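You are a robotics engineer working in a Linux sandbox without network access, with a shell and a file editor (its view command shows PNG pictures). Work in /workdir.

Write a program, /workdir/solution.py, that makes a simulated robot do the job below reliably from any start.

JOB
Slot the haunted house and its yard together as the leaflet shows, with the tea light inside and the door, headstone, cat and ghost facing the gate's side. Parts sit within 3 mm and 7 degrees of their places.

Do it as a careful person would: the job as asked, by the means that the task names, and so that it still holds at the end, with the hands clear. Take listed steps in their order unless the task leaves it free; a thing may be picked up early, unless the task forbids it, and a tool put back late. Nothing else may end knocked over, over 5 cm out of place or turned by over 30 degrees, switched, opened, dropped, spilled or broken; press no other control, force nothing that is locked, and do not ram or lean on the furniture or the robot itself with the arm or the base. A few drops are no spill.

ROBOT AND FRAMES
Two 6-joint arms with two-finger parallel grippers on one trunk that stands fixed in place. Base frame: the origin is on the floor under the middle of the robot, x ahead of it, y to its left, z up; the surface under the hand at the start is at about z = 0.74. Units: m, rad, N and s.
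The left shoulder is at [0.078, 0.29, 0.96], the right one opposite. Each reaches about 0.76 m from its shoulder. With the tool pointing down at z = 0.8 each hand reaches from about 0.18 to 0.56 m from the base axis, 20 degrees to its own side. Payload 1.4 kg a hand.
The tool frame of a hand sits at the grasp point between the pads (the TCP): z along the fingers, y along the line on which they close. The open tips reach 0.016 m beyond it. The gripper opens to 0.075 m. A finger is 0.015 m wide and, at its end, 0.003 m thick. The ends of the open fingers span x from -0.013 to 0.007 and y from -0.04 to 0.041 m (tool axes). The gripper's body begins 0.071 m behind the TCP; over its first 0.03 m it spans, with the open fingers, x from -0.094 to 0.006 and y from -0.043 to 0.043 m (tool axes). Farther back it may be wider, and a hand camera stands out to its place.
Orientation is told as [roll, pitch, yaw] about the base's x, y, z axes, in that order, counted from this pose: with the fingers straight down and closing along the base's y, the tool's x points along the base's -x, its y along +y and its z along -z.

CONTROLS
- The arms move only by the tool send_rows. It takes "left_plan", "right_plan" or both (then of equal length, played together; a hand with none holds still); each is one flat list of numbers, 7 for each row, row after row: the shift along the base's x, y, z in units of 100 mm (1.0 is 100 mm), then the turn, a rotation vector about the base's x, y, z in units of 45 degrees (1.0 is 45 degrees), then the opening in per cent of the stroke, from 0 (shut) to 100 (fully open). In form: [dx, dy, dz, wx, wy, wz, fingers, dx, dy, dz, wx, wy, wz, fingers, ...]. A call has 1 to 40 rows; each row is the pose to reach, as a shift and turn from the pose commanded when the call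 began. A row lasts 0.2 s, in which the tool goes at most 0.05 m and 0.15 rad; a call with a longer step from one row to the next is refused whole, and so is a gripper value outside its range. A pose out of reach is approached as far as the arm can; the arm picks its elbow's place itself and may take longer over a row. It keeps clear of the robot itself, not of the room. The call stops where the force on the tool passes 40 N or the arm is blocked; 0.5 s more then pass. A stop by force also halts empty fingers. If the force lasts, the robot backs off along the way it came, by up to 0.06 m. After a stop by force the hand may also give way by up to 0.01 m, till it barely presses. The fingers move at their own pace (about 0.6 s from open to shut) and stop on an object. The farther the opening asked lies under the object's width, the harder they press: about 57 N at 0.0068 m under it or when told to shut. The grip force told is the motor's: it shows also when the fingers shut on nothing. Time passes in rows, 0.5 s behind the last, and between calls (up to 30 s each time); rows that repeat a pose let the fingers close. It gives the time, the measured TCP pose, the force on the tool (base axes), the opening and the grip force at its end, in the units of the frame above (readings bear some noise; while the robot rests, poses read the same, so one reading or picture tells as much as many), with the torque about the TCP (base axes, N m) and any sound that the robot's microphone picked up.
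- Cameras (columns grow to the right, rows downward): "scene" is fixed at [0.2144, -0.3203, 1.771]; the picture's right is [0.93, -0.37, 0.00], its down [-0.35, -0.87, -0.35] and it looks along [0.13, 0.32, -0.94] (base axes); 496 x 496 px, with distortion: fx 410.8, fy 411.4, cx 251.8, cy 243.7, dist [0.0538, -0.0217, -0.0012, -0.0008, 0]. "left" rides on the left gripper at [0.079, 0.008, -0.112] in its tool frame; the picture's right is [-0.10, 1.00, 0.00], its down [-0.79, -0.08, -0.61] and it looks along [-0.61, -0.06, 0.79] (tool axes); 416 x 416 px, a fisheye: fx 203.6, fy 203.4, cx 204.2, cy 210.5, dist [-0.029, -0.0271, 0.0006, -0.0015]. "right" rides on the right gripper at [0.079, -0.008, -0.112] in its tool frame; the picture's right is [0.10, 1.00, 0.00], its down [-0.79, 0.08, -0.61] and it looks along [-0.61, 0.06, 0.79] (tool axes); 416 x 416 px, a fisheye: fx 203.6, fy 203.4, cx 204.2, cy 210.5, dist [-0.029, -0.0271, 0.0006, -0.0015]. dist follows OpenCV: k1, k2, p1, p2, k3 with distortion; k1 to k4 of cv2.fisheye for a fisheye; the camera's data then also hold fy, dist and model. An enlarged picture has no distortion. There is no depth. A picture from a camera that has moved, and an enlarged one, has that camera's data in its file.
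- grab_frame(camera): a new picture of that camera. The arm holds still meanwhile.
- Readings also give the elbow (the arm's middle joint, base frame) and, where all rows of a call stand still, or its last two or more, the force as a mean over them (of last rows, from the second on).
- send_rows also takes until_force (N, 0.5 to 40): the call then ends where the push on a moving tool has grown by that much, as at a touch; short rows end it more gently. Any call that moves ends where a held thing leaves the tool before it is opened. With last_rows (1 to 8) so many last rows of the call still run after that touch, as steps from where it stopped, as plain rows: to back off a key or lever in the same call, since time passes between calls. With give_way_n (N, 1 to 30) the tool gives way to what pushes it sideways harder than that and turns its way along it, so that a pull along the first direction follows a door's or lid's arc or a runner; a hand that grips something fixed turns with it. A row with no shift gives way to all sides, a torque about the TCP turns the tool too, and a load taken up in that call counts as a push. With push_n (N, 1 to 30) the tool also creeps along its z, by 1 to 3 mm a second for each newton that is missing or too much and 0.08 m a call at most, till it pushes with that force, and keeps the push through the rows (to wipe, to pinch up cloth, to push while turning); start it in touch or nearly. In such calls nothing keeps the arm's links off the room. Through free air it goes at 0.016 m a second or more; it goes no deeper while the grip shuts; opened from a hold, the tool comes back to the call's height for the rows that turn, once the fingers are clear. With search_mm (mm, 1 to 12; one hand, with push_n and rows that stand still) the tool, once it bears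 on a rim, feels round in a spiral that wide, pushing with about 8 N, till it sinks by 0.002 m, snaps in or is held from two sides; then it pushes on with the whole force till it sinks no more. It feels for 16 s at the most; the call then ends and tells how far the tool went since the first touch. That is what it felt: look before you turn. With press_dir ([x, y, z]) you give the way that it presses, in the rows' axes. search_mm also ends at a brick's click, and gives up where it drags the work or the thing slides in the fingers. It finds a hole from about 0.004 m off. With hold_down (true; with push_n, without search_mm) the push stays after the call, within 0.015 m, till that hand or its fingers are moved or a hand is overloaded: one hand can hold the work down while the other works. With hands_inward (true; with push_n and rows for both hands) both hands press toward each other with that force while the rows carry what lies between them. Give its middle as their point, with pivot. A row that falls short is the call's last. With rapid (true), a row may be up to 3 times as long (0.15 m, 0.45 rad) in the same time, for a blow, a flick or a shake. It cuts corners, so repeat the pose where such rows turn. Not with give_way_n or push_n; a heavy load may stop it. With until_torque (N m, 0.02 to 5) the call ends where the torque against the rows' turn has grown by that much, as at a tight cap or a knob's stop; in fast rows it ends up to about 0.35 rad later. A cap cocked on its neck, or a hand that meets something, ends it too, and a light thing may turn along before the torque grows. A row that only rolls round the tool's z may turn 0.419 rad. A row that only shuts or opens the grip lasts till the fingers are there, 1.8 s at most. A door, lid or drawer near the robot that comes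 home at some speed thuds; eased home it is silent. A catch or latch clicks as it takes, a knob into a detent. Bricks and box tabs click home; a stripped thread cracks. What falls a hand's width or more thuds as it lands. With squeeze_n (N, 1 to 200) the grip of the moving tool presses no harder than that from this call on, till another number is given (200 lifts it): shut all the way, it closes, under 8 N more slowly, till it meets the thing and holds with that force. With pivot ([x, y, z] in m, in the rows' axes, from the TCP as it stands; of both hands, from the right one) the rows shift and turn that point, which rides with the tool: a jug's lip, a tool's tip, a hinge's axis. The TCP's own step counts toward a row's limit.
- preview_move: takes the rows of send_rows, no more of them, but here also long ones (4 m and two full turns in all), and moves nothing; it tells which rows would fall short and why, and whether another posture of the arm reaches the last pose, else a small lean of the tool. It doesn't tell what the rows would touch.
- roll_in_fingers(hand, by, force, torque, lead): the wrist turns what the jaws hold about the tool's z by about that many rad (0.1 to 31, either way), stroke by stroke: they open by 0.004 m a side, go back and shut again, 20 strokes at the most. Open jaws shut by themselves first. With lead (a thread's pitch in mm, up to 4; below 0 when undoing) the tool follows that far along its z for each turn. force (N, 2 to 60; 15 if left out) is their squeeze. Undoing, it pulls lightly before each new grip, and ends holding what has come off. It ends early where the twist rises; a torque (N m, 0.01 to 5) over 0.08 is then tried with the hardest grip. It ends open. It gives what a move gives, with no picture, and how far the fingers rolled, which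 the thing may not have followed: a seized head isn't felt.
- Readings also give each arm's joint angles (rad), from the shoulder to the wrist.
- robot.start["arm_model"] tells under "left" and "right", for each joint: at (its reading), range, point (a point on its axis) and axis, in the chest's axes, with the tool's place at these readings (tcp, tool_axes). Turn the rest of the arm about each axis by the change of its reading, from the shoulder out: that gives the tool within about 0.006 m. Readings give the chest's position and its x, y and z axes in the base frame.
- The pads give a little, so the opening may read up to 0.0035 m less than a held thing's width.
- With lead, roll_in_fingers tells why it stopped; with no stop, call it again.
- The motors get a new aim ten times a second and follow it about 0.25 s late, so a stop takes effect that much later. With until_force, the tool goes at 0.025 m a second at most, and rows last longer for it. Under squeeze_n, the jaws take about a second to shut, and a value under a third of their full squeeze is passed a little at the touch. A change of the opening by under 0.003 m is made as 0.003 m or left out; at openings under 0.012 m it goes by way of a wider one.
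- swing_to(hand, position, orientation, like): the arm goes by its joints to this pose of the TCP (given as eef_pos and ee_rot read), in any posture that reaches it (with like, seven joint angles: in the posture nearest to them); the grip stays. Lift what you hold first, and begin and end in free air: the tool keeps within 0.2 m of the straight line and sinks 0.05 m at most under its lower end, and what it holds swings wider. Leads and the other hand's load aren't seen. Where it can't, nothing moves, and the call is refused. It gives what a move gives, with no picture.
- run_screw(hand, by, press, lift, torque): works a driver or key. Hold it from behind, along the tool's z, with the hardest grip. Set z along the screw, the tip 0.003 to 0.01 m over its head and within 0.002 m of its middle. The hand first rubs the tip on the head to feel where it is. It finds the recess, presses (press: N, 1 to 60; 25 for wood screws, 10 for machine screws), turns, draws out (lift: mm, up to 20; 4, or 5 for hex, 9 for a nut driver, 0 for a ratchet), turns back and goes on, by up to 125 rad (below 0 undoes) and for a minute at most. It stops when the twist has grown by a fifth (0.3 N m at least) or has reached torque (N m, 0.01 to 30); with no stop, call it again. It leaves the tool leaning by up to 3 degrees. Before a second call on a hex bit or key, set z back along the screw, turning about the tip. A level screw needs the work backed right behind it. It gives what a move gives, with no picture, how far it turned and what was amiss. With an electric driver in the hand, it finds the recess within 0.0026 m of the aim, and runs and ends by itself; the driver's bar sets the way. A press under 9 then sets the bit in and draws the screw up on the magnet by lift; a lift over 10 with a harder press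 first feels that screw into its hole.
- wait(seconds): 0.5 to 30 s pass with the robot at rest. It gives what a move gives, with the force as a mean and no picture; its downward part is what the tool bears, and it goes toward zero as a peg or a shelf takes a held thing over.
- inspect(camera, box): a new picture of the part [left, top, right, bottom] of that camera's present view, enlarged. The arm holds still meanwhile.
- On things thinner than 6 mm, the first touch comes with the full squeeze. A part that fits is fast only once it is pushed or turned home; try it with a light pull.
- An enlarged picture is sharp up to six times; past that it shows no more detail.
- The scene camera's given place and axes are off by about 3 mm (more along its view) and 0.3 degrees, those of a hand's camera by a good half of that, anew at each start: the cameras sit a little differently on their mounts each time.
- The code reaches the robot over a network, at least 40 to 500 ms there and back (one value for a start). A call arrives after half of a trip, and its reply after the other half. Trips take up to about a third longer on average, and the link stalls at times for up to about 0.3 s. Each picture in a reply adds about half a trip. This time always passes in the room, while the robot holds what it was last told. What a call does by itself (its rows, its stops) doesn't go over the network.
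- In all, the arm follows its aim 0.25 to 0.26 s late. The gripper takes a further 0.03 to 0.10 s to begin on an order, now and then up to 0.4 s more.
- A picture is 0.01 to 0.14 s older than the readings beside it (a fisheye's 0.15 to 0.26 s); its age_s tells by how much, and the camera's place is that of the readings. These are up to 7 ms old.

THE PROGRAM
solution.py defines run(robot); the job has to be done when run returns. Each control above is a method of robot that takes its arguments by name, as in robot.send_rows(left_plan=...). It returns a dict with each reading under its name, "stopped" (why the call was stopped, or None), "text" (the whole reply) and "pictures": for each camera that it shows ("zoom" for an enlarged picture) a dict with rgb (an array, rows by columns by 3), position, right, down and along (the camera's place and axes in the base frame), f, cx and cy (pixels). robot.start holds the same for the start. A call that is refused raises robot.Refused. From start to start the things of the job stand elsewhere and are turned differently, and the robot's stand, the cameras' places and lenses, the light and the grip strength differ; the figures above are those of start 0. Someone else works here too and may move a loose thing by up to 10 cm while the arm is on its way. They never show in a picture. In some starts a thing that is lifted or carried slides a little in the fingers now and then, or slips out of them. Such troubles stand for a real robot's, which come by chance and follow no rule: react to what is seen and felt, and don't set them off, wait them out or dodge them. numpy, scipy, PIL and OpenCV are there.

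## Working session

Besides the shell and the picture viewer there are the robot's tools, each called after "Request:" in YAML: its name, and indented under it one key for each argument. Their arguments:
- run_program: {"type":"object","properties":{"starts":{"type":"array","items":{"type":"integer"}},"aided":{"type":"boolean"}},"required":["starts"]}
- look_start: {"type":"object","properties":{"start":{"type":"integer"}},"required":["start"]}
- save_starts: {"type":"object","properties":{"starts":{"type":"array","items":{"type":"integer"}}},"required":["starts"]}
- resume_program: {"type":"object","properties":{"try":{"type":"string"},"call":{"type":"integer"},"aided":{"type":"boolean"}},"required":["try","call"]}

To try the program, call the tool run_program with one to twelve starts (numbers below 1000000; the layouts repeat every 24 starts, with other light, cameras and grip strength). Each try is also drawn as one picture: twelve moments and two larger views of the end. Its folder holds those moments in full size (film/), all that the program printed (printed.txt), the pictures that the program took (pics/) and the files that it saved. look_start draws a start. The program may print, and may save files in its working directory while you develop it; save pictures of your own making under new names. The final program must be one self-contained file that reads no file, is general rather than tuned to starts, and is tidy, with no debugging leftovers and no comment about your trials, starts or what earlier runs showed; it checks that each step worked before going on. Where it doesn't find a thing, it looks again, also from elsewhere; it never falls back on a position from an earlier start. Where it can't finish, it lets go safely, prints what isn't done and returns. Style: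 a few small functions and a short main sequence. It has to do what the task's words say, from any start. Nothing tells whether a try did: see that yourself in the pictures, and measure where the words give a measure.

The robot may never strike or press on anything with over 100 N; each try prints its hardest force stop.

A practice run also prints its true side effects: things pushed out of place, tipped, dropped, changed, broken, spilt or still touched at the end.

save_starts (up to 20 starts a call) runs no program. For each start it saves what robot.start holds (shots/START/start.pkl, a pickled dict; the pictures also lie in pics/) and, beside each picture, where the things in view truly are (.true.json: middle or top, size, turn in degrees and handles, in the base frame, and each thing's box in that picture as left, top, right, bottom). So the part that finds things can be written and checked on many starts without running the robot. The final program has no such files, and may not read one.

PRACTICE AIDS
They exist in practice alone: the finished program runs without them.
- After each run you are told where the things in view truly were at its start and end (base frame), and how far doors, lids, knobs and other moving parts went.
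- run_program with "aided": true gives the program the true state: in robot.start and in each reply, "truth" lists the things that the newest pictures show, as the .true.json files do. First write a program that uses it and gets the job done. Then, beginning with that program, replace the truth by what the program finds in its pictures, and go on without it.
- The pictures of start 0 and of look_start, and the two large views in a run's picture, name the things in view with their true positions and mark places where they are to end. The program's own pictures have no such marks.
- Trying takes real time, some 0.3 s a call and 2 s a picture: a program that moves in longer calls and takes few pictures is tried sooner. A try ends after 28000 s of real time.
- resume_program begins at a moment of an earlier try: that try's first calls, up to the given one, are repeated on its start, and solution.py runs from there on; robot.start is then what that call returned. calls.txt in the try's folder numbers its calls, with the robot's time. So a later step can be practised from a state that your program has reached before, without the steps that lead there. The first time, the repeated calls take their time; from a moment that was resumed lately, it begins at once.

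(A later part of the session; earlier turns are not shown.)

```bash
cd /workdir/dev; cat src/g_plan.py src/d_arm.py
```

```text
# ---------------------------------------------------------------- planning

Move = collections.namedtuple("Move", "cost arm grasp start goal")
NO_MOVE = Move(np.inf, None, None, None, None)
EASY = 6.5  # a move that costs less needs no detour


def backed(tool, distance):
    return tool @ pose(-Z * distance)


def approach_length(solid, grasp):
    """How far the open hand has to draw back to be clear of the part."""
    for distance in np.arange(0.03, 0.1, 0.01):
        if clearance(fingers(backed(grasp.tool, distance), 0), [(solid, np.eye(4))], 0.02) > 0.011:
            break
    return distance


def entry_pose(part, T, tool, opening):
    """The nearest pose to the tool's at which the open fingers pass a flat part on both sides; None if they can't."""
    points = apply(inv(tool) @ T, part.solid.points)
    between = points[(points[:, 2] < 0.018) & (points[:, 0] < 0.015), 1]
    least, most = between.max(initial=-1) + 0.007 - opening / 2, between.min(initial=1) - 0.007 + opening / 2
    return tool @ pose(Y * np.clip(0, least, most)) if least < most + 0.002 else None


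def release_opening(grasp):
    return min(grasp.width + 0.009, STROKE)


def leeway(bodies, obstacles, enough):
    """An arm's clearance, given that its fingertips may come close to the ground."""
    ground = [(solid, raised(T, -4.5 * MM) if solid in (JIG, ROOM) else T) for solid, T in obstacles]
    return clearance(bodies[2:], obstacles, clearance(bodies[:2], ground, enough))


class Stop:
    """Poses, any one of which will do, at which a part is taken up or set down; it is lifted by rise (mm) there."""

    def __init__(self, part, poses, obstacles, rise, taking):
        self.part, self.poses, self.obstacles, self.rise, self.taking = part, poses, obstacles, rise, taking
        self.racked, self.known = False, {}

    def options(self, grasp):
        """The poses for a grasp and their costs. A pinch can lean a part that stands in a rack toward the robot."""
        yield from ((0, T) for T in self.poses)
        for T in self.poses if self.racked and grasp.width < 6 * MM else ():
            T = about(T[:3, 3] + Z * 4 * MM, Y * (-6 * DEG - np.arcsin(T[0, 2]))) @ T
            for more in (0, 6, 12, 18):
                yield 0.6 + more / 8, about((T @ grasp.tool)[:3, 3], Y * -more * DEG) @ T

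    def rate(self, arm, grasp, T):
        """What it costs to hold the part so, to come or go, and to lift it; infinite if that is impossible."""
        tool, opening = T @ grasp.tool, grasp.opening if self.taking else release_opening(grasp)
        room, least_slack = clearance(gripper(grasp.tool, opening)[2:], [(self.part.solid, np.eye(4))], 0.012), 1
        entry = entry_pose(self.part, self.poses[0], tool, opening) if self.racked else tool
        if entry is None:
            return np.inf
        for on_the_way, width in ((entry, opening), (raised(tool, self.rise * MM), grasp.width),
                                  (backed(entry, 0.05), opening), (tool, grasp.width)):
            q = arm.solve(on_the_way, 0.03)
            room = 0 if q is None else leeway(arm.bodies(q, width), self.obstacles, room)
            if room < 1.5 * MM:
                return np.inf
            least_slack = min(least_slack, slack(q))
        return (0.012 / room - 1) * 0.8 + max(0, 0.25 - least_slack) * 8

    def best(self, arm, grasp):
        """The least cost of a grasp here, and the pose that has it."""
        key = arm.name, id(grasp)
            best, options = (np.inf, None), []
            for cost, T in self.options(grasp):
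                q = arm.joints_for(backed(T @ grasp.tool, 0.02)) if T[2] @ grasp.tool[:, 2] < -0.25 else None
                if q is not None and slack(q) > -0.1:
                    options.append((cost + 0.1 * abs(q[5]), T))
            for cost, T in sorted(options, key=lambda option: option[0]):
                if cost < best[0]:
                    best = min(best, (cost + self.rate(arm, grasp, T), T), key=lambda rated: rated[0])
            self.known[key] = best


def source(part, obstacles, T=None):
    """Where a part is taken up, now or from a station T."""
    T = part.pose if T is None else T
    stop = Stop(part, part.turns(T), obstacles, part.rise + 8 if part.at_home(T) else 22, True)
    stop.racked = bool(part.rack) and T[2, 2] > 0.95 and T[2, 3] < 2 * MM
    return stop


def target(work, part):
    return Stop(part, part.turns(part.place), work.obstacles(part, True), part.rise + 9, False)


def best_move(work, first, second, limit=np.inf):
    """The best way to carry a part from one stop to the other that costs less than limit."""
    best, part = NO_MOVE, first.part
    for grasp, arm in itertools.product(part.grasps, work.arms):
        cost = grasp.cost + 0.2 * arm.parked()
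        cost += 2 * sum(move.arm is arm and abs(move.grasp.tool - grasp.tool).max() < 0.25 for move in part.failed)
        for stop in sorted((first, second), key=lambda stop: -len(stop.known)):
            cost += stop.best(arm, grasp)[0] if cost < limit else 0
        if cost < limit:
            best, limit = Move(cost, arm, grasp, first.best(arm, grasp)[1], second.best(arm, grasp)[1]), cost
    return best


def stations(work, part, tilt=0):
    """Poses at which a part may be put down for a while, the freest first: in a slot if it is flat, else on the board."""
    if part.rack:
        base = np.ptp(part.solid.corners[part.solid.corners[:, 2] < TAB * MM / 2, 1])
        spots = [pose([other.rack[0] * MM, other.rack[1] * MM, 0]) for other in work.parts if other.rack]
        spots += [other.place @ pose(Y * np.sign(other.place[1, 3]) * (other.foot[1] * MM - base - 0.008) / 2)
                  for other in work.parts[-2:] if base < other.foot[1] * MM - 0.008]
        turns = [pose(turn=Z * np.pi * k) for k in range(2 // part.alike)]
    else:
        spots = [pose([x * MM, y * MM, 0]) for x in range(-80, 141, 55) for y in (-185, -235, -285, 200)]
        turns = [pose(turn=Z * heading * DEG) @ part.solid.resting(Y * tilt * DEG)
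                 for heading in np.arange(0, 360 if tilt else 360 / part.alike, 30)]
    around = [*work.obstacles(part), *work.obstacles(part, True)]
    around = [body for body in around if body[0] not in (JIG, ROOM)]
    found = [(clearance([(part.solid, spot @ turn)], around, 0.09), spot @ turn) for spot in spots for turn in turns]
    return [T for room, T in sorted(found, key=lambda option: -option[0])
            if room > 0.022 and (part.rack or clearance([(part.solid, raised(T, 3 * MM))], [(JIG, np.eye(4))], 0.01) > 2 * MM)]


def blocks(work, part, T):
    """Whether the part, put down at T, would be in the way of one that is fitted before it."""
    def possible(other):
        start = source(other, work.obstacles(other, True))
        return best_move(work, start, target(work, other), EASY).arm is not None

    earlier = [other for other in work.parts[:work.parts.index(part)] if not other.done and other.pose is not None]
    now, part.pose = part.pose, T
    hindered = [other for other in earlier if not possible(other)]
    part.pose = now
    return any(map(possible, hindered))


def detour(work, part, limit):
    """The first of two moves, by way of a station, that together cost less than limit."""
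    here, there = source(part, work.obstacles(part)), target(work, part)
    least = best_move(work, here, here).cost / 2
    best = NO_MOVE
    for tilt in part.tilts[:2] if part.pose[2, 2] < 0.7 and not part.rack else (0,):
        for count, T in enumerate(stations(work, part, tilt) if least < limit and best.arm is None else []):
            if best.arm and (count > 12 or best.cost < 2 * least + 1.5):
                break
            first = best_move(work, here, Stop(part, part.turns(T), here.obstacles, 20, False), limit)
            if first.arm:
                second = best_move(work, source(part, there.obstacles, T), there, limit - first.cost)
                if second.arm and not blocks(work, part, T):
                    best = first._replace(cost=first.cost + second.cost)
                    limit = best.cost
    return best


def route(work, part):
    """A move to the part's place where that will be easy at its turn, else to a station if that is better."""
    direct = best_move(work, source(part, work.obstacles(part, True)), target(work, part))
    if direct.cost < (4.5 if part.rack else 3.5):
        return direct
    return min(direct, detour(work, part, direct.cost - 2 * (direct.cost < EASY)), key=lambda move: move.cost)


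def plan(work, part):
    """The next move for a part. One that lies so that there is no route is first laid elsewhere."""
    move, now = route(work, part), part.pose
    here = source(part, work.obstacles(part))
    if move.arm or part.rack or not best_move(work, here, here).arm:
        return move
    tilt = min(part.tilts, key=lambda tilt: abs(np.cos(tilt * DEG) - now[2, 2]))
    firsts = (best_move(work, here, Stop(part, part.turns(T), here.obstacles, 20, False))
              for T in np.random.default_rng(0).permutation(stations(work, part, tilt)))
    for first in itertools.islice((first for first in firsts if first.arm), 12):
        part.pose = first.goal
        onward, part.pose = route(work, part), now
        if onward.arm and not blocks(work, part, first.goal):
            return first
    return NO_MOVE


def in_the_way(work, part):
    """The fewest unfitted neighbours without which the part could be taken."""
    others = [other for other in work.parts if other is not part and not other.done and other.pose is not None]
    others = sorted(others, key=lambda other: np.linalg.norm(gap(other.pose, part.pose)[:2]))[:4]
    for some in [some for count in (0, 1, 2) for some in itertools.combinations(others, count)]:
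        gone = [other.pose for other in some]
        here = source(part, [body for body in work.obstacles(part) if not any(body[1] is T for T in gone)])
        if best_move(work, here, here, 22).arm:
            return some
    return ()


# ---------------------------------------------------------------- the arms

DOWN = np.diag([-1.0, 1, -1])
LIMITS = np.array([[-2.583, 3.019], [-1.536, 2.059], [0.035, 3.054], [-1.536, 1.536], [0.035, 3.107], [-2.059, 2.059]])
FRICTION = np.array([6, 22, -18, 15, 9, 11]) * 1e-3  # how far each joint lags its command; signed to cancel at the tool
STIFFNESS = np.array([80, 80, 80, 10, 10, 10])  # N m per rad
STROKE = 75 * MM
LONGEST_ROW = (0.049, 0.147)
FINGER = Solid([[(x, y, z) for z, back, thick in levels for x in (6.5, back) for y in (0, thick)] for levels in (
    [(16, -5, 3), (-5, -22, 7)], [(-5, -22, 7), (-30, -45, 14)], [(-30, -45, 14), (-52, -94, 22), (-68, -94, 22)])], 3)
OTHER_FINGER = Solid([piece * [1, -1, 1] for piece in FINGER.pieces], 3)
PALM = Solid([box((-95, 7), (-47, 47), (-68, -85)), box((-95, -15), (-29, 29), (-85, -200))], 5)
CAMERA = Solid([box((-14, 14), (-14, 14), (-27, 2)), box((-8, 8), (-6, 6), (-22, -4)) + box((-8, 8), (68, 86), (42, 60))], 4)
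WRIST = Solid([box((-35, 78), (-36, 36), (-32, 35)), box((-35, 35), (-36, 36), (35, 110))], 8)
PLATFORM = Solid([box((-150, 162), (-440, 440), (825, 895))], 12)  # what the arms stand on, in the base frame
WALLS = Solid([box((-500, 900), (585 * side, 900 * side), (0, 1500)) for side in (-1, 1)], 1000)
REST = np.array([-1.2, -0.35, 2.0, 1.49, np.pi / 2, 0])
FOREARM = Solid([box((-30, 245), (-35, 35), (20, 95))], 12)


def fingers(tool, opening):
    return [(FINGER, tool @ pose(Y * opening / 2)), (OTHER_FINGER, tool @ pose(-Y * opening / 2))]


def gripper(tool, opening):
    return [*fingers(tool, opening), (PALM, tool)]


def slack(q):
    """How far the joints are from their limits and the elbow from being straight."""
    return min((q - LIMITS[:, 0]).min(), (LIMITS[:, 1] - q).min(), (q[2] - 0.35) / 3)


def within_limits(q):
    return np.clip(q, LIMITS[:, 0] + [0, 0, 0.25, 0, 0, 0], LIMITS[:, 1])


def camera_pose(picture):
    return pose(picture["position"], np.array([picture["right"], picture["down"], picture["along"]]).T)


def enlarge(robot, name, lens, camera, points, least):
    """An enlarged picture that covers these points; lens is a plain picture of that camera."""
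    local = apply(inv(camera), points)
    off_axis = np.arctan2(np.hypot(local[:, 0], local[:, 1]), local[:, 2])
    radius = np.minimum(off_axis, 0.95) if lens.get("model") == "fisheye" else np.tan(np.minimum(off_axis, 1.2))
    size = len(lens["rgb"])
    pixels = np.clip(unit(local[:, :2]) * radius[:, None] * lens["f"] + [lens["cx"], lens["cy"]], 0, size)
    half = np.clip(np.ptp(pixels, axis=0).max() / 2 + 8, least, size / 2)
    middle = (pixels.min(0) + pixels.max(0)) / 2
    if name != "scene":  # the gripper fills the picture's lower half
        middle[1] = np.clip(lens["cy"] + 25 - half, pixels[:, 1].max() + 8 - half, middle[1])
    middle = np.clip(middle, half, size - half)
    return robot.inspect(camera=name, box=[int(v) for v in (*(middle - half), *(middle + half))])["pictures"]["zoom"]


class Arm:
    """One arm. It learns from its camera how far the hand truly lies from where the motors read it."""

    def __init__(self, robot, name):
        self.robot, self.name, self.side = robot, name, 1 if name == "left" else -1
        self.stand = np.eye(4)  # the robot's base in the job's frame
        self.lessons, self.weights = [], None
        self.lens = robot.start["pictures"][name]
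        self.take(robot.start)
        self.mount = inv(self.frames(self.read)[-1]) @ camera_pose(self.lens)
        self.aim = self.sent = self.read
        self.sag, self.opening = np.zeros(6), STROKE
        self.part = self.grasp = None  # what it holds, and how
        self.gripped = self.held = None  # that part's pose in the tool's frame: as it was gripped, and as last seen
        self.middles = [0.0]  # where along the tool's y the camera has seen the jaws' middle

    def frames(self, q):
        """The frames of the six joints and of the tool."""
        s, quarter = self.side, np.pi / 2
        links = [((0.06, 0.3 * s, 0.96), -s * q[0] * Z), ((0.02, 0, 0), q[1] * Y), ((0, 0, 0.264), (q[2] - quarter) * Y),
                 ((0.245, 0, 0.06), (q[3] - quarter) * Y), ((0, 0, -0.074), s * (q[4] - quarter) * X),
                 ((0, 0, 0), s * q[5] * Z), ((-0.044, 0, -0.1663), DOWN)]
        return list(itertools.accumulate([self.stand] + [pose(*link) for link in links], np.matmul))[1:]

    def joints_for(self, tool):
        """The joint angles that the motors read at this pose, or None out of reach."""
        tool = inv(self.stand) @ tool
        R = tool[:3, :3] @ DOWN
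        wrist = tool[:3, 3] + R @ [0.044, 0, 0.1663] - [0.06, 0.3 * self.side, 0.96]
        heading = np.arctan2(wrist[1], wrist[0])
        R = rot(-heading * Z) @ R
        pitch = np.arctan2(R[0, 2], R[2, 2])
        out, up = np.hypot(*wrist[:2]) - 0.02 + 0.074 * np.sin(pitch), wrist[2] + 0.074 * np.cos(pitch)
        upper, lower = 0.264, np.hypot(0.245, 0.06)
        cos = (out ** 2 + up ** 2 - upper ** 2 - lower ** 2) / (2 * upper * lower)
        if abs(cos) >= 1:
            return None
        shoulder = np.arctan2(out, up) - np.arctan2(lower * np.sqrt(1 - cos ** 2), upper + lower * cos)
        elbow = np.arccos(cos) + np.arctan2(0.06, 0.245)
        return np.array([-self.side * heading, shoulder, elbow, pitch - shoulder - elbow + np.pi,
                         np.pi / 2 - self.side * np.arcsin(R[1, 2]), self.side * np.arctan2(R[1, 0], R[1, 1])])

    # The hand's error is a Gaussian process: smooth errors of the joints, and fixed ones of the stand and the camera.

    def levers(self, q):
        """How errors of the joints, and of the stand and the camera's mount, move the tool."""
        *joints, tool = self.frames(q)
        senses = (-self.side, 1, 1, 1, self.side, self.side)
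        axes = np.array([frame[:3, k] * sense for frame, k, sense in zip(joints, (2, 1, 1, 1, 0, 2), senses)])
        arms = tool[:3, 3] - np.array([frame[:3, 3] for frame in joints])
        fixed = np.zeros((6, 9))
        fixed[:3, :3], fixed[:3, 3:6], fixed[3:, 6:] = np.eye(3) * 6 * MM, tool[:3, :3] * 2 * MM, tool[:3, :3] * 0.005
        return np.c_[np.cross(axes, arms), axes].T, fixed, tool

    @staticmethod
    def likeness(a, b):
        apart = ((a[..., None, :] - b) ** 2).sum(-1)
        return 0.03 ** 2 + 0.01 ** 2 * np.exp(-apart / 2) + 0.002 ** 2 * np.exp(-apart / 0.1)

    def learn(self, seen, doubt):
        joints, fixed, tool = self.levers(self.read)
        noise = doubt + joints @ joints.T * 0.001 ** 2
        self.lessons = self.lessons[-59:] + [(self.read, joints, fixed, gap(seen, tool), noise)]
        qs, joints, fixed, errors, noises = map(np.array, zip(*self.lessons))
        joints, fixed = joints.reshape(-1, 6), fixed.reshape(-1, 9)
        alike = joints @ joints.T * np.kron(self.likeness(qs, qs), np.ones((6, 6))) + fixed @ fixed.T
        inverse = inv(alike + block_diag(*noises))
        self.weights = qs, joints, fixed, inverse, inverse @ errors.ravel()

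    def expected(self, q, with_doubt=False):
        """Where the tool truly is when the motors read q."""
        joints, fixed, tool = self.levers(q)
        doubt = joints @ joints.T * (self.likeness(q, q[None]) + 0.001 ** 2) + fixed @ fixed.T
        if self.weights:
            qs, all_joints, all_fixed, inverse, weights = self.weights
            alike = joints @ all_joints.T * np.repeat(self.likeness(q, qs), 6) + fixed @ all_fixed.T
            tool = moved(tool, alike @ weights)
            doubt = doubt - alike @ inverse @ alike.T if with_doubt else None
        return (tool, doubt) if with_doubt else tool

    def solve(self, tool, margin=0.0):
        """The joint angles that truly put the tool at this pose, this far within their limits; else None."""
        nearer = pose(0.8 * tool[:3, 3] + 0.2 * apply(self.stand, np.array([0.06, 0.3 * self.side, 0.8])), tool[:3, :3])
        q = self.joints_for(tool)
        q = self.joints_for(nearer) if q is None else q
        for _ in range(2):
            if q is None or slack(q) < -0.25:
                return None
            q = self.joints_for(tool @ inv(self.expected(q)) @ self.frames(q)[-1])
        return q if q is not None and slack(q) > margin else None

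    def nearest(self, tool):
        """The joint angles for this pose or, at the edge of the arm's reach, for one a little short of it."""
        inward = unit(apply(self.stand, np.array([0.06, 0.3 * self.side, 0.8])) - tool[:3, 3])
        for short in np.arange(0, 7, 0.5) * MM:
            q = self.solve(pose(inward * short) @ tool, -0.015)
            if q is not None:
                return q
        raise Trouble("a pose is out of reach")

    def pressing(self, tool, point, force):
        """The joint angles to aim at, so that at this pose of the tool a point of it presses with this force."""
        q = self.nearest(tool)
        return q + self.levers(q)[0].T @ np.r_[force, np.cross(point - tool[:3, 3], force)] / STIFFNESS

    def bodies(self, q, opening):
        """The solids of hand, camera, wrist and forearm."""
        frames, tool = self.frames(q), self.expected(q)
        return [*gripper(tool, opening), (CAMERA, tool @ self.mount), (WRIST, tool @ inv(frames[6]) @ frames[4]),
                (FOREARM, frames[2])]

    def take(self, reply):
        """Notes a reply's readings."""
        R = Rotation.from_euler("xyz", reply[self.name + "_ee_rot"]).as_matrix() @ DOWN
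        read = self.joints_for(self.stand @ pose(reply[self.name + "_eef_pos"], R))
        coarse = np.delete(reply[self.name + "_joint angles"], 2)
        self.read = read if read is not None and abs(read - coarse).max() < 0.01 else coarse
        self.width = reply[self.name + "_grip_width"]
        self.tool, self.doubt = self.expected(self.read, True)

    def play(self, path, opening=None, **options):
        """Sends joint angles as rows. Returns whether they ran to their end."""
        self.opening = self.opening if opening is None else opening
        tools = [inv(self.stand) @ self.frames(self.sent)[-1]]
        for q in path:
            tool = inv(self.stand) @ self.frames(within_limits(q + self.sag))[-1]
            length = np.linalg.norm(gap(tool, tools[-1]).reshape(2, 3), axis=1) / LONGEST_ROW
            tools += straight(tools[-1], tool, 1 + int(length.max()))
        for first in range(0, len(tools) - 1, 40):
            steps = [gap(tool, tools[first]) for tool in tools[first + 1:first + 41]]
            rows = [float(v) for s in steps for v in (*s[:3] * 10, *s[3:] * 4 / np.pi, 100 * self.opening / STROKE)]
            reply = self.robot.send_rows(**{self.name + "_plan": rows}, **options)
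            self.take(reply)
            if reply["stopped"]:
                print(f"The {self.name} arm was stopped: {reply['stopped']}")
                self.aim = self.sent = self.read
                return False
        self.aim, self.sent = path[-1], within_limits(path[-1] + self.sag)
        return True

    def between(self, a, b, pace):
        """Rows from a to b through the joints' space, the tool going at most pace a row."""
        way = [self.frames(a + (b - a) * share)[-1] for share in np.linspace(0, 1, 7)]
        longest = max(np.linalg.norm(gap(*pair).reshape(2, 3), axis=1) @ [1, 0.35] for pair in zip(way, way[1:]))
        count = max(1, int(np.ceil(6 * longest / pace)))
        return [a + (b - a) * (k + 1) / count for k in range(count)]

    def shaken(self, path, strength=1.0, fade=0):
        """The path with a slight tremble that keeps the joints from sticking, and some rows in which it fades."""
        sizes = [strength] * len(path) + list(np.linspace(1.6 * strength, 0.4, fade))
        path = [*path, *[path[-1]] * fade]
        return [q + FRICTION * size * (-1) ** k for k, (q, size) in enumerate(zip(path, sizes))] + [path[-1]]

    def catch_up(self):
        """Rows count from the robot's last command, which is lost track of where the arm was hindered."""
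        if abs(self.aim - self.read).max() > 0.05:
            self.sent = self.read
            self.play(self.shaken(self.between(self.read, self.aim, 0.01), fade=10))

    def note_sag(self):
        """Once the arm has settled in free air, what it falls short of its aim is added to later commands."""
        self.catch_up()
        self.sag = np.clip(self.sag + 0.6 * (self.aim - self.read), -0.02, 0.02)

    def picture(self, points, least):
        camera = self.tool @ self.mount
        screens = [(*body, 2.5 * MM) for body in gripper(self.tool, self.width)]
        return View(enlarge(self.robot, self.name, self.lens, camera, points, least), camera, screens)

    def has_hold(self):
        return self.width > MM and -4.5 * MM < self.width - self.grasp.width < 4 * MM

    def parked(self):
        return self.aim[0] < REST[0] + 0.01
```

```bash
cd /workdir/dev; cat src/a_geom.py src/c_vision.py; cat rec.py go.py full.py x.sh m.py
```

```text
"""Builds the haunted house of the leaflet.

Every part has a small solid model. The cameras are located against the board's and the plate's edges, the parts
against their own, so the soft arms are steered by what is seen and not by what their motors read.
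Poses are 4 x 4 matrices in metres; the models' measures are millimetres.
"""
import collections
import itertools

import cv2
import numpy as np
from scipy.linalg import block_diag
from scipy.spatial import ConvexHull
from scipy.spatial.transform import Rotation

MM = 0.001
DEG = np.pi / 180
X, Y, Z = np.eye(3)
inv = np.linalg.inv


class Trouble(Exception):
    """A step did not work."""


# ---------------------------------------------------------------- poses

def rot(vector):
    return cv2.Rodrigues(np.asarray(vector, float))[0]


def rotvec(R):
    axis = np.array([R[2, 1] - R[1, 2], R[0, 2] - R[2, 0], R[1, 0] - R[0, 1]]) / 2
    sin, cos = np.linalg.norm(axis), (np.trace(R) - 1) / 2
    if sin < 1e-4:
        return axis if cos > 0 else cv2.Rodrigues(R)[0].ravel()
    return axis / sin * np.arctan2(sin, cos)


def pose(place=(0, 0, 0), turn=(0, 0, 0)):
    """A pose from a place and a rotation vector or matrix."""
    T = np.eye(4)
    T[:3, :3] = turn if np.ndim(turn) == 2 else rot(turn)
    T[:3, 3] = place
    return T


def apply(T, points):
    return points @ T[:3, :3].T + T[:3, 3]


def gap(A, B):
    """The shift and turn that lead from pose B to pose A, in the outer frame's axes."""
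    return np.r_[A[:3, 3] - B[:3, 3], rotvec(A[:3, :3] @ B[:3, :3].T)]


def moved(T, step):
    return pose(T[:3, 3] + step[:3], rot(step[3:]) @ T[:3, :3])


def raised(T, height):
    return pose(Z * height) @ T


def about(point, turn):
    """The motion that turns about a point."""
    return pose(point, turn) @ pose(-point)


def straight(A, B, count):
    """Evenly spaced poses behind A up to B."""
    return [moved(A, gap(B, A) * (k + 1) / count) for k in range(count)]


def unit(v):
    return v / (np.linalg.norm(v, axis=-1, keepdims=True) + 1e-12)


def spread(shift, turn, axes=np.eye(4), at=None):
    """A pose's covariance from its spread in mm and degrees (one value or three each) along and about a pose's axes.

    It holds for that pose's origin, or else for the point at.
    """
    R = block_diag(axes[:3, :3], axes[:3, :3])
    if at is not None:
        R[:3, 3:] = np.cross(axes[:3, :3].T, at - axes[:3, 3]).T
    return R @ np.diag(np.r_[np.ones(3) * shift * MM, np.ones(3) * turn * DEG] ** 2) @ R.T


# ---------------------------------------------------------------- solids

class Solid:
    """A union of convex pieces, with points sampled along its edges."""

    def __init__(self, pieces, step=2.0):
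        self.pieces = [np.array(piece, float) for piece in pieces]
        hulls = [ConvexHull(piece * MM) for piece in self.pieces]
        self.corners = np.vstack([hull.points for hull in hulls])
        self.middle = (self.corners.min(0) + self.corners.max(0)) / 2
        self.reach = self.corners.max(0) - self.middle
        self.radius = np.linalg.norm(self.corners - self.middle, axis=1).max()
        planes = [np.unique(hull.equations.round(7) + 0.0, axis=0) for hull in hulls]
        self.planes = np.vstack(planes)
        self.starts = np.cumsum([0] + [len(p) for p in planes[:-1]])
        samples = []
        for k, hull in enumerate(hulls):
            own = np.array(list(edge_samples(hull, step * MM)))
            depths = self.piece_distances(own[:, 0])
            depths[:, k] = 1
            samples.append(own[depths.min(1) > 0.02 * MM])
        self.points, self.tangents, self.face_a, self.face_b = np.vstack(samples).transpose(1, 0, 2)
        self.dark_side = np.zeros_like(self.points)

    def piece_distances(self, points):
        return np.maximum.reduceat(points @ self.planes[:, :3].T + self.planes[:, 3], self.starts, axis=1)

    def distance(self, points):
        """How far points lie outside at least; below zero inside."""
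        return self.piece_distances(points).min(1)

    def nearest(self, points, enough):
        """The least distance of the points, counted up to enough."""
        near = points[(abs(points - self.middle) < self.reach + enough).all(1)]
        return min(enough, self.distance(near).min()) if len(near) else enough

    def hides(self, eye, points, margin):
        """Which points the solid, grown by margin, hides from the eye."""
        rays = points - eye
        nearest = np.clip(rays @ (self.middle - eye) / (rays ** 2).sum(1), 0, 1)
        near = np.linalg.norm(eye + rays * nearest[:, None] - self.middle, axis=1) < self.radius + 2 * abs(margin)
        slope = rays[near] @ self.planes[:, :3].T
        cut = -(self.planes[:, :3] @ eye + self.planes[:, 3] - margin) / np.where(abs(slope) < 1e-12, 1e-12, slope)
        enter = np.maximum.reduceat(np.where(slope <= -1e-12, cut, 0), self.starts, axis=1)
        leave = np.minimum.reduceat(np.where(slope > -1e-12, cut, 1), self.starts, axis=1)
        near[near] = (np.maximum(enter, 0) < np.minimum(leave, 1)).any(1)
        return near

    def showing(self, eye):
        """Which edge points face the eye as an outline or as a sharp crease."""
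        toward = unit(eye - self.points)
        a, b = (self.face_a * toward).sum(1), (self.face_b * toward).sum(1)
        sharp = (self.face_a * self.face_b).sum(1) < 0.8
        return (a * b < 0) | (sharp & (np.minimum(a, b) > 0.06))

    def resting(self, turn):
        """Its pose when it is so turned and lies on level ground with its middle over the origin."""
        R = rot(turn)
        return pose(-(R @ self.middle) * [1, 1, 0] - Z * (self.corners @ R[2]).min(), R)


def edge_samples(hull, step):
    for face, neighbours in enumerate(hull.neighbors):
        for corner, other in enumerate(neighbours):
            a, b = hull.equations[[face, other], :3]
            if other > face and a @ b < 0.9999:
                p, q = hull.points[np.delete(hull.simplices[face], corner)]
                count = max(1, round(np.linalg.norm(q - p) / step))
                for share in (np.arange(count) + 0.5) / count:
                    yield p + (q - p) * share, unit(q - p), a, b


def box(xs, ys, zs):
    return list(itertools.product(xs, ys, zs))


def block(x, y, depth, width, zs):
    return box((x - depth / 2, x + depth / 2), (y - width / 2, y + width / 2), zs)


def lathe(rings, sides=12, x=0, y=0):
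    """A round piece from its (radius, height) rings."""
    angles = (np.arange(sides) + 0.5) * 2 * np.pi / sides
    return [(x + r * np.cos(a), y + r * np.sin(a), z) for r, z in rings for a in angles]


def sheet(*outlines, step=1.5):
    """A flat part, 4 mm thick along x, from convex outlines in (y, z)."""
    return Solid([[(x, y, z) for x in (-2, 2) for y, z in outline] for outline in outlines], step)


def rect(y0, y1, z0, z1):
    return [(y0, z0), (y1, z0), (y1, z1), (y0, z1)]


def mirrored(outline):
    return [(-y, z) for y, z in outline]


def both(*outlines):
    return [*outlines, *map(mirrored, outlines)]


def even(*half):
    return [*half, *mirrored(half)]


def oval(y, z, a, b):
    return [(y + a * np.cos(t), z + b * np.sin(t)) for t in np.arange(20) * np.pi / 10]


def bough(p, q, width):
    side = unit(np.array([q[1] - p[1], p[0] - q[0]], float)) * width / 2
    return [p + side, p - side, q + side, q - side]


def picket(y, width, z0, z1, tip):
    return [*rect(y - width / 2, y + width / 2, z0, z1 - tip), (y, z1)]


# ---------------------------------------------------------------- seeing

class View:
    """An enlarged picture (it has no distortion), its camera's pose, and the bodies that are right before it."""

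    def __init__(self, picture, camera, screens=()):
        self.rgb = cv2.GaussianBlur(picture["rgb"].astype(np.float32), (0, 0), 0.7)
        self.focal, self.centre = picture["f"], np.array([picture["cx"], picture["cy"]])
        self.size = len(self.rgb)
        self.camera, self.screens = camera, screens
        self.maps = {}

    def project(self, points):
        local = (points - self.camera[:3, 3]) @ self.camera[:3, :3]
        return self.focal * local[..., :2] / np.maximum(local[..., 2:], 0.005) + self.centre

    def rays(self, pixels):
        return unit(np.c_[(pixels - self.centre) / self.focal, np.ones(len(pixels))] @ self.camera[:3, :3].T)

    def holds(self, points, border=3):
        pixels = self.project(points)
        return ((pixels > border) & (pixels < self.size - 1 - border)).all(-1)

    def colours(self, pixels):
        pixels = np.atleast_3d(pixels).astype(np.float32)
        return cv2.remap(self.rgb, pixels, None, cv2.INTER_LINEAR, borderMode=cv2.BORDER_REPLICATE)

    def silhouette(self, bodies, scale=1.0):
        """A mask of the pixels that these bodies, each a (solid, pose) pair, cover."""
        mask = np.zeros((round(self.size * scale),) * 2, np.float32)
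        for solid, T in bodies:
            for piece in solid.pieces:
                pixels = np.clip((self.project(apply(T, piece * MM)) + 0.5) * scale - 0.5, -3000, 3000)
                cv2.fillConvexPoly(mask, cv2.convexHull(np.int32(pixels * 8)), 1, shift=3)
        return mask

    def edge_map(self, reach):
        """For eight directions, how strong an edge lies within reach of each pixel, beyond the clutter there."""
        if not self.maps:
            soft = cv2.GaussianBlur(np.sqrt(self.rgb), (0, 0), 0.8)
            across, down = (cv2.Sobel(soft, -1, *order) for order in ((1, 0), (0, 1)))
            tensor = (across * across - down * down).sum(2) + 2j * (across * down).sum(2)
            strength = np.sqrt(abs(tensor))
            ridge = np.clip((strength / (cv2.dilate(strength, np.ones((3, 3))) + 1e-3) - 0.6) * 4, 0, 1)
            strength = ridge * strength ** 2 / (strength ** 2 + 2.0 ** 2)
            self.maps[0] = [np.float32(strength * np.clip(2 * np.cos(np.angle(tensor) - k * np.pi / 4) - 0.8, 0, 1))
                            for k in range(8)]
        if reach not in self.maps:
            disc = cv2.getStructuringElement(cv2.MORPH_ELLIPSE, (2 * (reach // 2) + 1,) * 2)
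            near = [cv2.GaussianBlur(cv2.dilate(m, disc), (0, 0), reach / 2) for m in self.maps[0]]
            self.maps[reach] = np.pad([m - 0.7 * cv2.blur(m, (41, 41)) for m in near], ((0, 0), (1, 1), (1, 1)))
        return self.maps[reach]


class Edges:
    """Points on the edges that a view should show of some bodies, each a (solid, pose) pair."""

    def __init__(self, view, bodies, others=(), border=3):
        self.view, eye = view, view.camera[:3, 3]
        found = [np.zeros((0, 9))]
        for solid, T in bodies:
            shown = solid.showing(apply(inv(T), eye)) & view.holds(apply(T, solid.points), border)
            found.append(np.c_[apply(T, solid.points[shown]), solid.tangents[shown] @ T[:3, :3].T,
                               solid.dark_side[shown] @ T[:3, :3].T])
        found = np.vstack(found)
        foreshortened = abs((unit(found[:, :3] - eye) * found[:, 3:6]).sum(1)) > 0.97
        found = found[~foreshortened]
        for solid, T, margin in [*[(*body, -0.15 * MM) for body in bodies], *others]:
            found = found[~solid.hides(apply(inv(T), eye), apply(inv(T), found[:, :3]), margin)]
        self.points, self.tangents, self.dark_side = found[:, :3], found[:, 3:6], found[:, 6:]

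    def image(self, motion):
        """The points' pixels and the edges' normals there, once the bodies have made this motion."""
        pixels = self.view.project(apply(motion, self.points))
        along = unit(self.view.project(apply(motion, self.points + self.tangents * 0.1 * MM)) - pixels)
        return pixels, along[:, ::-1] * [1, -1]

    def flow(self, motion, pivot):
        """How the pixels move with small shifts and turns about the pivot."""
        points = apply(motion, self.points)
        nudged = [points + axis * 1e-5 for axis in np.eye(3)]
        nudged += [points + np.cross(axis * 1e-5, points - pivot) for axis in np.eye(3)]
        return ((self.view.project(np.array(nudged)) - self.view.project(points)) / 1e-5).transpose(1, 2, 0)

    def scores(self, motions, reach):
        """How well the picture's edges agree with each of many motions."""
        some = slice(None, None, 1 + len(self.points) // (900 // max(reach, 3)))
        normals = self.image(motions[0])[1][some]
        direction = np.round(np.arctan2(normals[:, 1], normals[:, 0]) * 8 / np.pi).astype(int) % 8
        points = np.float32(self.points[some]) @ np.float32(motions[:, :3, :3]).transpose(0, 2, 1)
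        pixels = np.clip(self.view.project(points + motions[:, None, :3, 3]) + 1.5, 0, self.view.size + 1).astype(int)
        return self.view.edge_map(reach)[direction, pixels[..., 1], pixels[..., 0]].sum(1) * some.step

    def measure(self, motion, reach):
        """How far along its normal the picture's edge lies from each point, and whether there is one."""
        pixels, normals = self.image(motion)
        offsets = np.arange(-reach - 2, reach + 2.1, 0.5)
        line = pixels[:, None] + offsets[:, None] * normals[:, None]
        along = (normals[:, ::-1] * [1, -1])[:, None]
        before, on, after = (self.view.colours(line + k * along) for k in (-1.5, 0, 1.5))
        profile, askew = (before + on + after) / 3, np.linalg.norm(after - before, axis=2)[:, 2:-3] / 2
        change, offsets = profile[:, 3:] - profile[:, :-3], (offsets[3:] + offsets[:-3]) / 2
        darker = ((self.view.project(apply(motion, self.points + self.dark_side * 0.1 * MM)) - pixels) * normals).sum(1)
        strength = np.linalg.norm(change, axis=2) * (change.sum(2) * darker[:, None] <= 0)
        left, middle, right = strength[:, :-2], strength[:, 1:-1], strength[:, 2:]
        peaks = (middle > left) & (middle >= right) & (askew < 0.5 * middle)
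        best = (peaks * np.sqrt(middle) * np.exp(-0.5 * (offsets[1:-1] / reach) ** 2)).argmax(1)
        a, b, c, peak = (values[np.arange(len(best)), best] for values in (left, middle, right, peaks))
        offset = offsets[1:-1][best] + np.clip(0.25 * (a - c) / np.minimum(a - 2 * b + c, -1e-6), -0.5, 0.5)
        return offset, normals, peak * np.clip(b / 6 - 0.5, 0, 1) * self.view.holds(apply(motion, self.points))


def motions_of(steps, pivot):
    """The rigid motions that shift the pivot and turn about it by these steps."""
    motions = np.tile(np.eye(4), (len(steps), 1, 1))
    motions[:, :3, :3] = Rotation.from_rotvec(steps[:, 3:]).as_matrix()
    motions[:, :3, 3] = pivot + steps[:, :3] - motions[:, :3, :3] @ pivot
    return motions


def search(sights, pivot, doubt):
    """The step within the doubt (a covariance) that best lays the edges on the pictures, coarse to fine."""
    random = np.random.default_rng(0)
    root = np.linalg.cholesky(doubt)
    flow = np.vstack([edges.flow(np.eye(4), pivot).reshape(-1, 6) for edges in sights]) @ root
    power, modes = np.linalg.eigh(flow.T @ flow * 2 / len(flow))
    pixels = np.sqrt(np.maximum(power, 1e-9))
    kept, width = np.zeros((1, 6)), np.minimum(1.2, pixels)
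    for reach in [r for r in (12, 6, 3) if np.prod(1 + pixels / r) > 15 * r / 12 and r < pixels[-1]] + [2, 2]:
        count = int(np.clip(25 * np.prod(1 + 2 * width * pixels / reach), 300, 12000))
        tried = np.vstack([kept, kept[random.integers(len(kept), size=count)] + random.normal(size=(count, 6)) * width])
        motions = motions_of(tried @ modes.T @ root.T, pivot)
        score = sum(edges.scores(motions, reach) for edges in sights) / len(flow) * 400 - (tried ** 2).sum(1) / 2
        kept = tried[np.argsort(-score)[:max(6, count // 150)]]
        width = np.minimum(0.5 * reach / pixels, np.minimum(0.4, pixels))
    return root @ modes @ kept[0]


def fit(sights, pivot, doubt, coarse=True):
    """The step that the bodies seem to have made, what the pictures tell of it, and the share of edges found."""
    sights = [edges for edges in sights if len(edges.points) > 5]
    if not sights:
        return np.zeros(6), np.zeros((6, 6)), 0.0
    step = search(sights, pivot, doubt) if coarse else np.zeros(6)
    for reach in (3, 2, 1.5, 1.5):
        motion = motions_of(step[None], pivot)[0]
        rows, offsets, weights = [], [], []
        for edges in sights:
            offset, normals, weight = edges.measure(motion, reach)
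            rows.append(np.einsum("np,npk->nk", normals, edges.flow(motion, pivot + step[:3])))
            offsets.append(offset)
            weights.append(weight)
        rows, offsets, weights = np.vstack(rows), np.concatenate(offsets), np.concatenate(weights)
        change = np.zeros(6)
        for _ in range(4):
            trust = weights / (1 + ((offsets - rows @ change) / (0.5 * reach)) ** 2) ** 2
            told = (rows.T * trust) @ rows / (1 + trust.sum() / 60)
            pull = (rows.T * trust) @ offsets / (1 + trust.sum() / 60)
            change = np.linalg.solve(told + inv(doubt), pull - inv(doubt) @ step)
        step = step + change
    return step, told, float((weights * (abs(offsets - rows @ change) < 1.3)).mean())

import pickle,sys,time,builtins
np.set_printoptions(precision=3,suppress=True,linewidth=170)
LOG=[];TR=open('trace.txt','w');CALLS=[0]
def mmdeg(s): return ' '.join(f'{x:5.1f}' for x in np.r_[s[:3]/MM,s[3:]/DEG])
def keepv(tag,v,**k):
    LOG.append(dict(tag=tag,jpg=cv2.imencode('.jpg',np.uint8(v.raw['rgb']),[1,97,cv2.IMWRITE_JPEG_SAMPLING_FACTOR,cv2.IMWRITE_JPEG_SAMPLING_FACTOR_444])[1],f=v.focal,cx=v.centre[0],cy=v.centre[1],camera=v.camera.copy(),**k))
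    with open('log.pkl','ab') as f: pickle.dump(LOG[-1],f)
    LOG[-1]=None
_vi=View.__init__
def _init(self,picture,*a): _vi(self,picture,*a); self.raw=picture
View.__init__=_init
_wi=Work.__init__
def _winit(self,robot):
    global W
    W=self
    class Counted:
        start=robot.start;Refused=robot.Refused
        def __getattr__(s,n):
            def call(**k):
                CALLS[0]+=1;return getattr(robot,n)(**k)
            return call
    _wi(self,Counted())
Work.__init__=_winit
import signal,os,traceback
def _late(*a):
    traceback.print_stack(limit=6);print('WATCHDOG');os._exit(3)
def watchdog(s): signal.signal(signal.SIGALRM,_late);signal.alarm(s)
watchdog(2400)
T0=time.time()
def print(*a,**k):
    builtins.print(*a,**k,flush=True);builtins.print('!!',*a,file=TR,flush=True)
def trace(tag,v,**k):
    o=f'{time.time()-T0:4.0f} c{CALLS[0]} {tag:5}'
    if 'd' in k: o+=' '+mmdeg(k['d'])
    if v is not None: o+=f' #{len(LOG)}'+(f' cam {v.found:.2f} {np.linalg.norm(v.step[:3])/MM:.1f}' if hasattr(v,'found') else '')
    for n,x in k.items():
        if n not in('d','T') and not(n=='part' and tag in('pre','hold','after')): o+=f' {n}='+(f'{x:.2g}' if isinstance(x,float) else ','.join(f'{y:g}' for y in np.round(x,1 if abs(x).max()<2 else 0)) if isinstance(x,np.ndarray) else str(x))
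    builtins.print(o,file=TR,flush=True)
    if v is not None:
        a=min(W.arms,key=lambda a:np.linalg.norm((a.tool@a.mount-v.camera)[:3,3]))
        keepv(tag,v,**{**k,**dict(tool=a.tool.copy(),width=a.width,stand=a.stand,poses={p.name:p.pose for p in W.parts if p is not a.part})})
    if tag=='MOVE':
        pickle.dump(dict(call=CALLS[0],camera=W.camera,parts=[{n:getattr(p,n) for n in('pose','slot','examined','done')} for p in W.parts],arms=[{n:x for n,x in a.__dict__.items() if n not in('robot','part','grasp')} for a in W.arms]),open(f'state{CALLS[0]}.pkl','wb'))
_run=run
def run(robot):
    try: _run(robot)
    except Exception: print(traceback.format_exc()[-900:])
    print(f'real {time.time()-T0:.0f}s cpu {time.process_time():.0f}s')
def _run(robot):
    work = Work(robot)
    prepare(work)
    for k, part in enumerate(work.parts):
        for later in work.parts[k + 1:]:
            bring(work, later, early=True)
        bring(work, part)
        if not part.done:
            print('GIVE UP',part.name); part.done=True; part.place=part.pose if part.pose is not None else part.place
    review(work)
    if not all(p.done for p in work.parts):
        print('REVIEW',[p.name for p in work.parts if not p.done]); build(work)
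    work.stand_aside()
watchdog(2000)
#!/bin/bash
# x.sh experiment.py : builds solution.py = library + recorder + experiment
cd /workdir/dev; cat rec.py $1 > /tmp/x.py; python3 build.py /tmp/x.py; python3 -c "import ast;ast.parse(open('/workdir/solution.py').read());import lib"
"""m.py run:idx[r]... : overlays of logged looks from several runs"""
from dv import *
K={p.name:p for p in make_kit()};ims=[];Ls={}
args=[];run=None
for a in sys.argv[1:]:
    if ':' in a: run,a=a.split(':')
    args.append((run,a))
n=len(args);cols=2 if n in(1,2,4) else 3 if n<=9 and n not in(7,8) else 4;size=1240//cols if n>1 else 900
for run,i in args:
    L=Ls.setdefault(run,None) or load(run);Ls[run]=L
    raw=i.endswith('r');e=L[int(i.rstrip('r'))];v=lview(e);sc=size/v.size;im=base_im(v,sc)
    if not raw:
        oth=[(*b,0) for b in gripper(e['tool'],e['width'])[:3]] if 'tool' in e and np.linalg.norm((e['tool']-e['camera'])[:3,3])<.2 else []
        P=[(K[n].solid,T,0) for n,T in e['poses'].items() if T is not None and n!=e.get('part')]
        me=[(K[e['part']].solid,e['T'],0)] if e.get('T') is not None else []
        dots(im,v.project(Edges(v,[(JIG,np.eye(4))],oth+P+me).points),(0,255,255),sc,2)
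        if me: dots(im,v.project(Edges(v,[me[0][:2]],oth+P+[(JIG,np.eye(4),-.0003)]).points),(255,0,255),sc,3)
        if oth: dots(im,v.project(Edges(v,[o[:2] for o in oth[:2]]).points),(255,255,0),sc,2)
    cv2.putText(im,f"{run}:{i} {e['tag']} {e.get('part','')}",(4,14),0,.45,(255,255,255),1);ims.append(im)
save(tile(ims,cols))
```

```bash
cd /workdir/dev; grep -n -i -E "tower|!!" ../runs/025_start11/trace.txt | cut -c1-190 | head -70; python3 m.py 025_11:117 118 131r 133r
```

```text
3:  10 c9 spot  #2 part=tower score=0.9 at=244,0,18
11:  55 c35 spot  #10 part=tower score=0.86 at=284,16,10
12: 132 c35 MOVE  part=tower arm=right cost=17 z=0.9,0,0.3 at=-18,0,7 w=36 to=140,-129,18
14:!! tower: the tower can't be taken so
31: 225 c57 MOVE  part=tower arm=right cost=12 z=0.8,0,0.6 at=-5,0,61 w=36 to=140,-129,18
267:!! roof: the roof is not where it was
278:!! roof: the roof is not where it was
288:!! roof: the roof is not where it was
294:!! roof: the roof is not where it was
304:!! roof: the roof is not where it was
305:!! GIVE UP roof
306: 784 c375 MOVE  part=tower arm=right cost=4.3 z=-0.8,0,-0.6 at=5,0,94 w=36 to=45,-84,4
308:!! tower: the tower is not where it was
310: 792 c381 spot  #116 part=tower score=0.54 at=139,-185,18
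311: 793 c382 spot  #117 part=tower score=0.74 at=122,-16,18
312: 796 c382 MOVE  part=tower arm=right cost=6.8 z=-0.9,0,-0.5 at=5,0,68 w=36 to=140,-285,0
320: 811 c397 MOVE  part=tower arm=right cost=0.097 z=0.2,0,-1 at=-1,0,96 w=36 to=45,-84,4
760:!! spire: the spire is not where it was
1009:!! WATCHDOG
```

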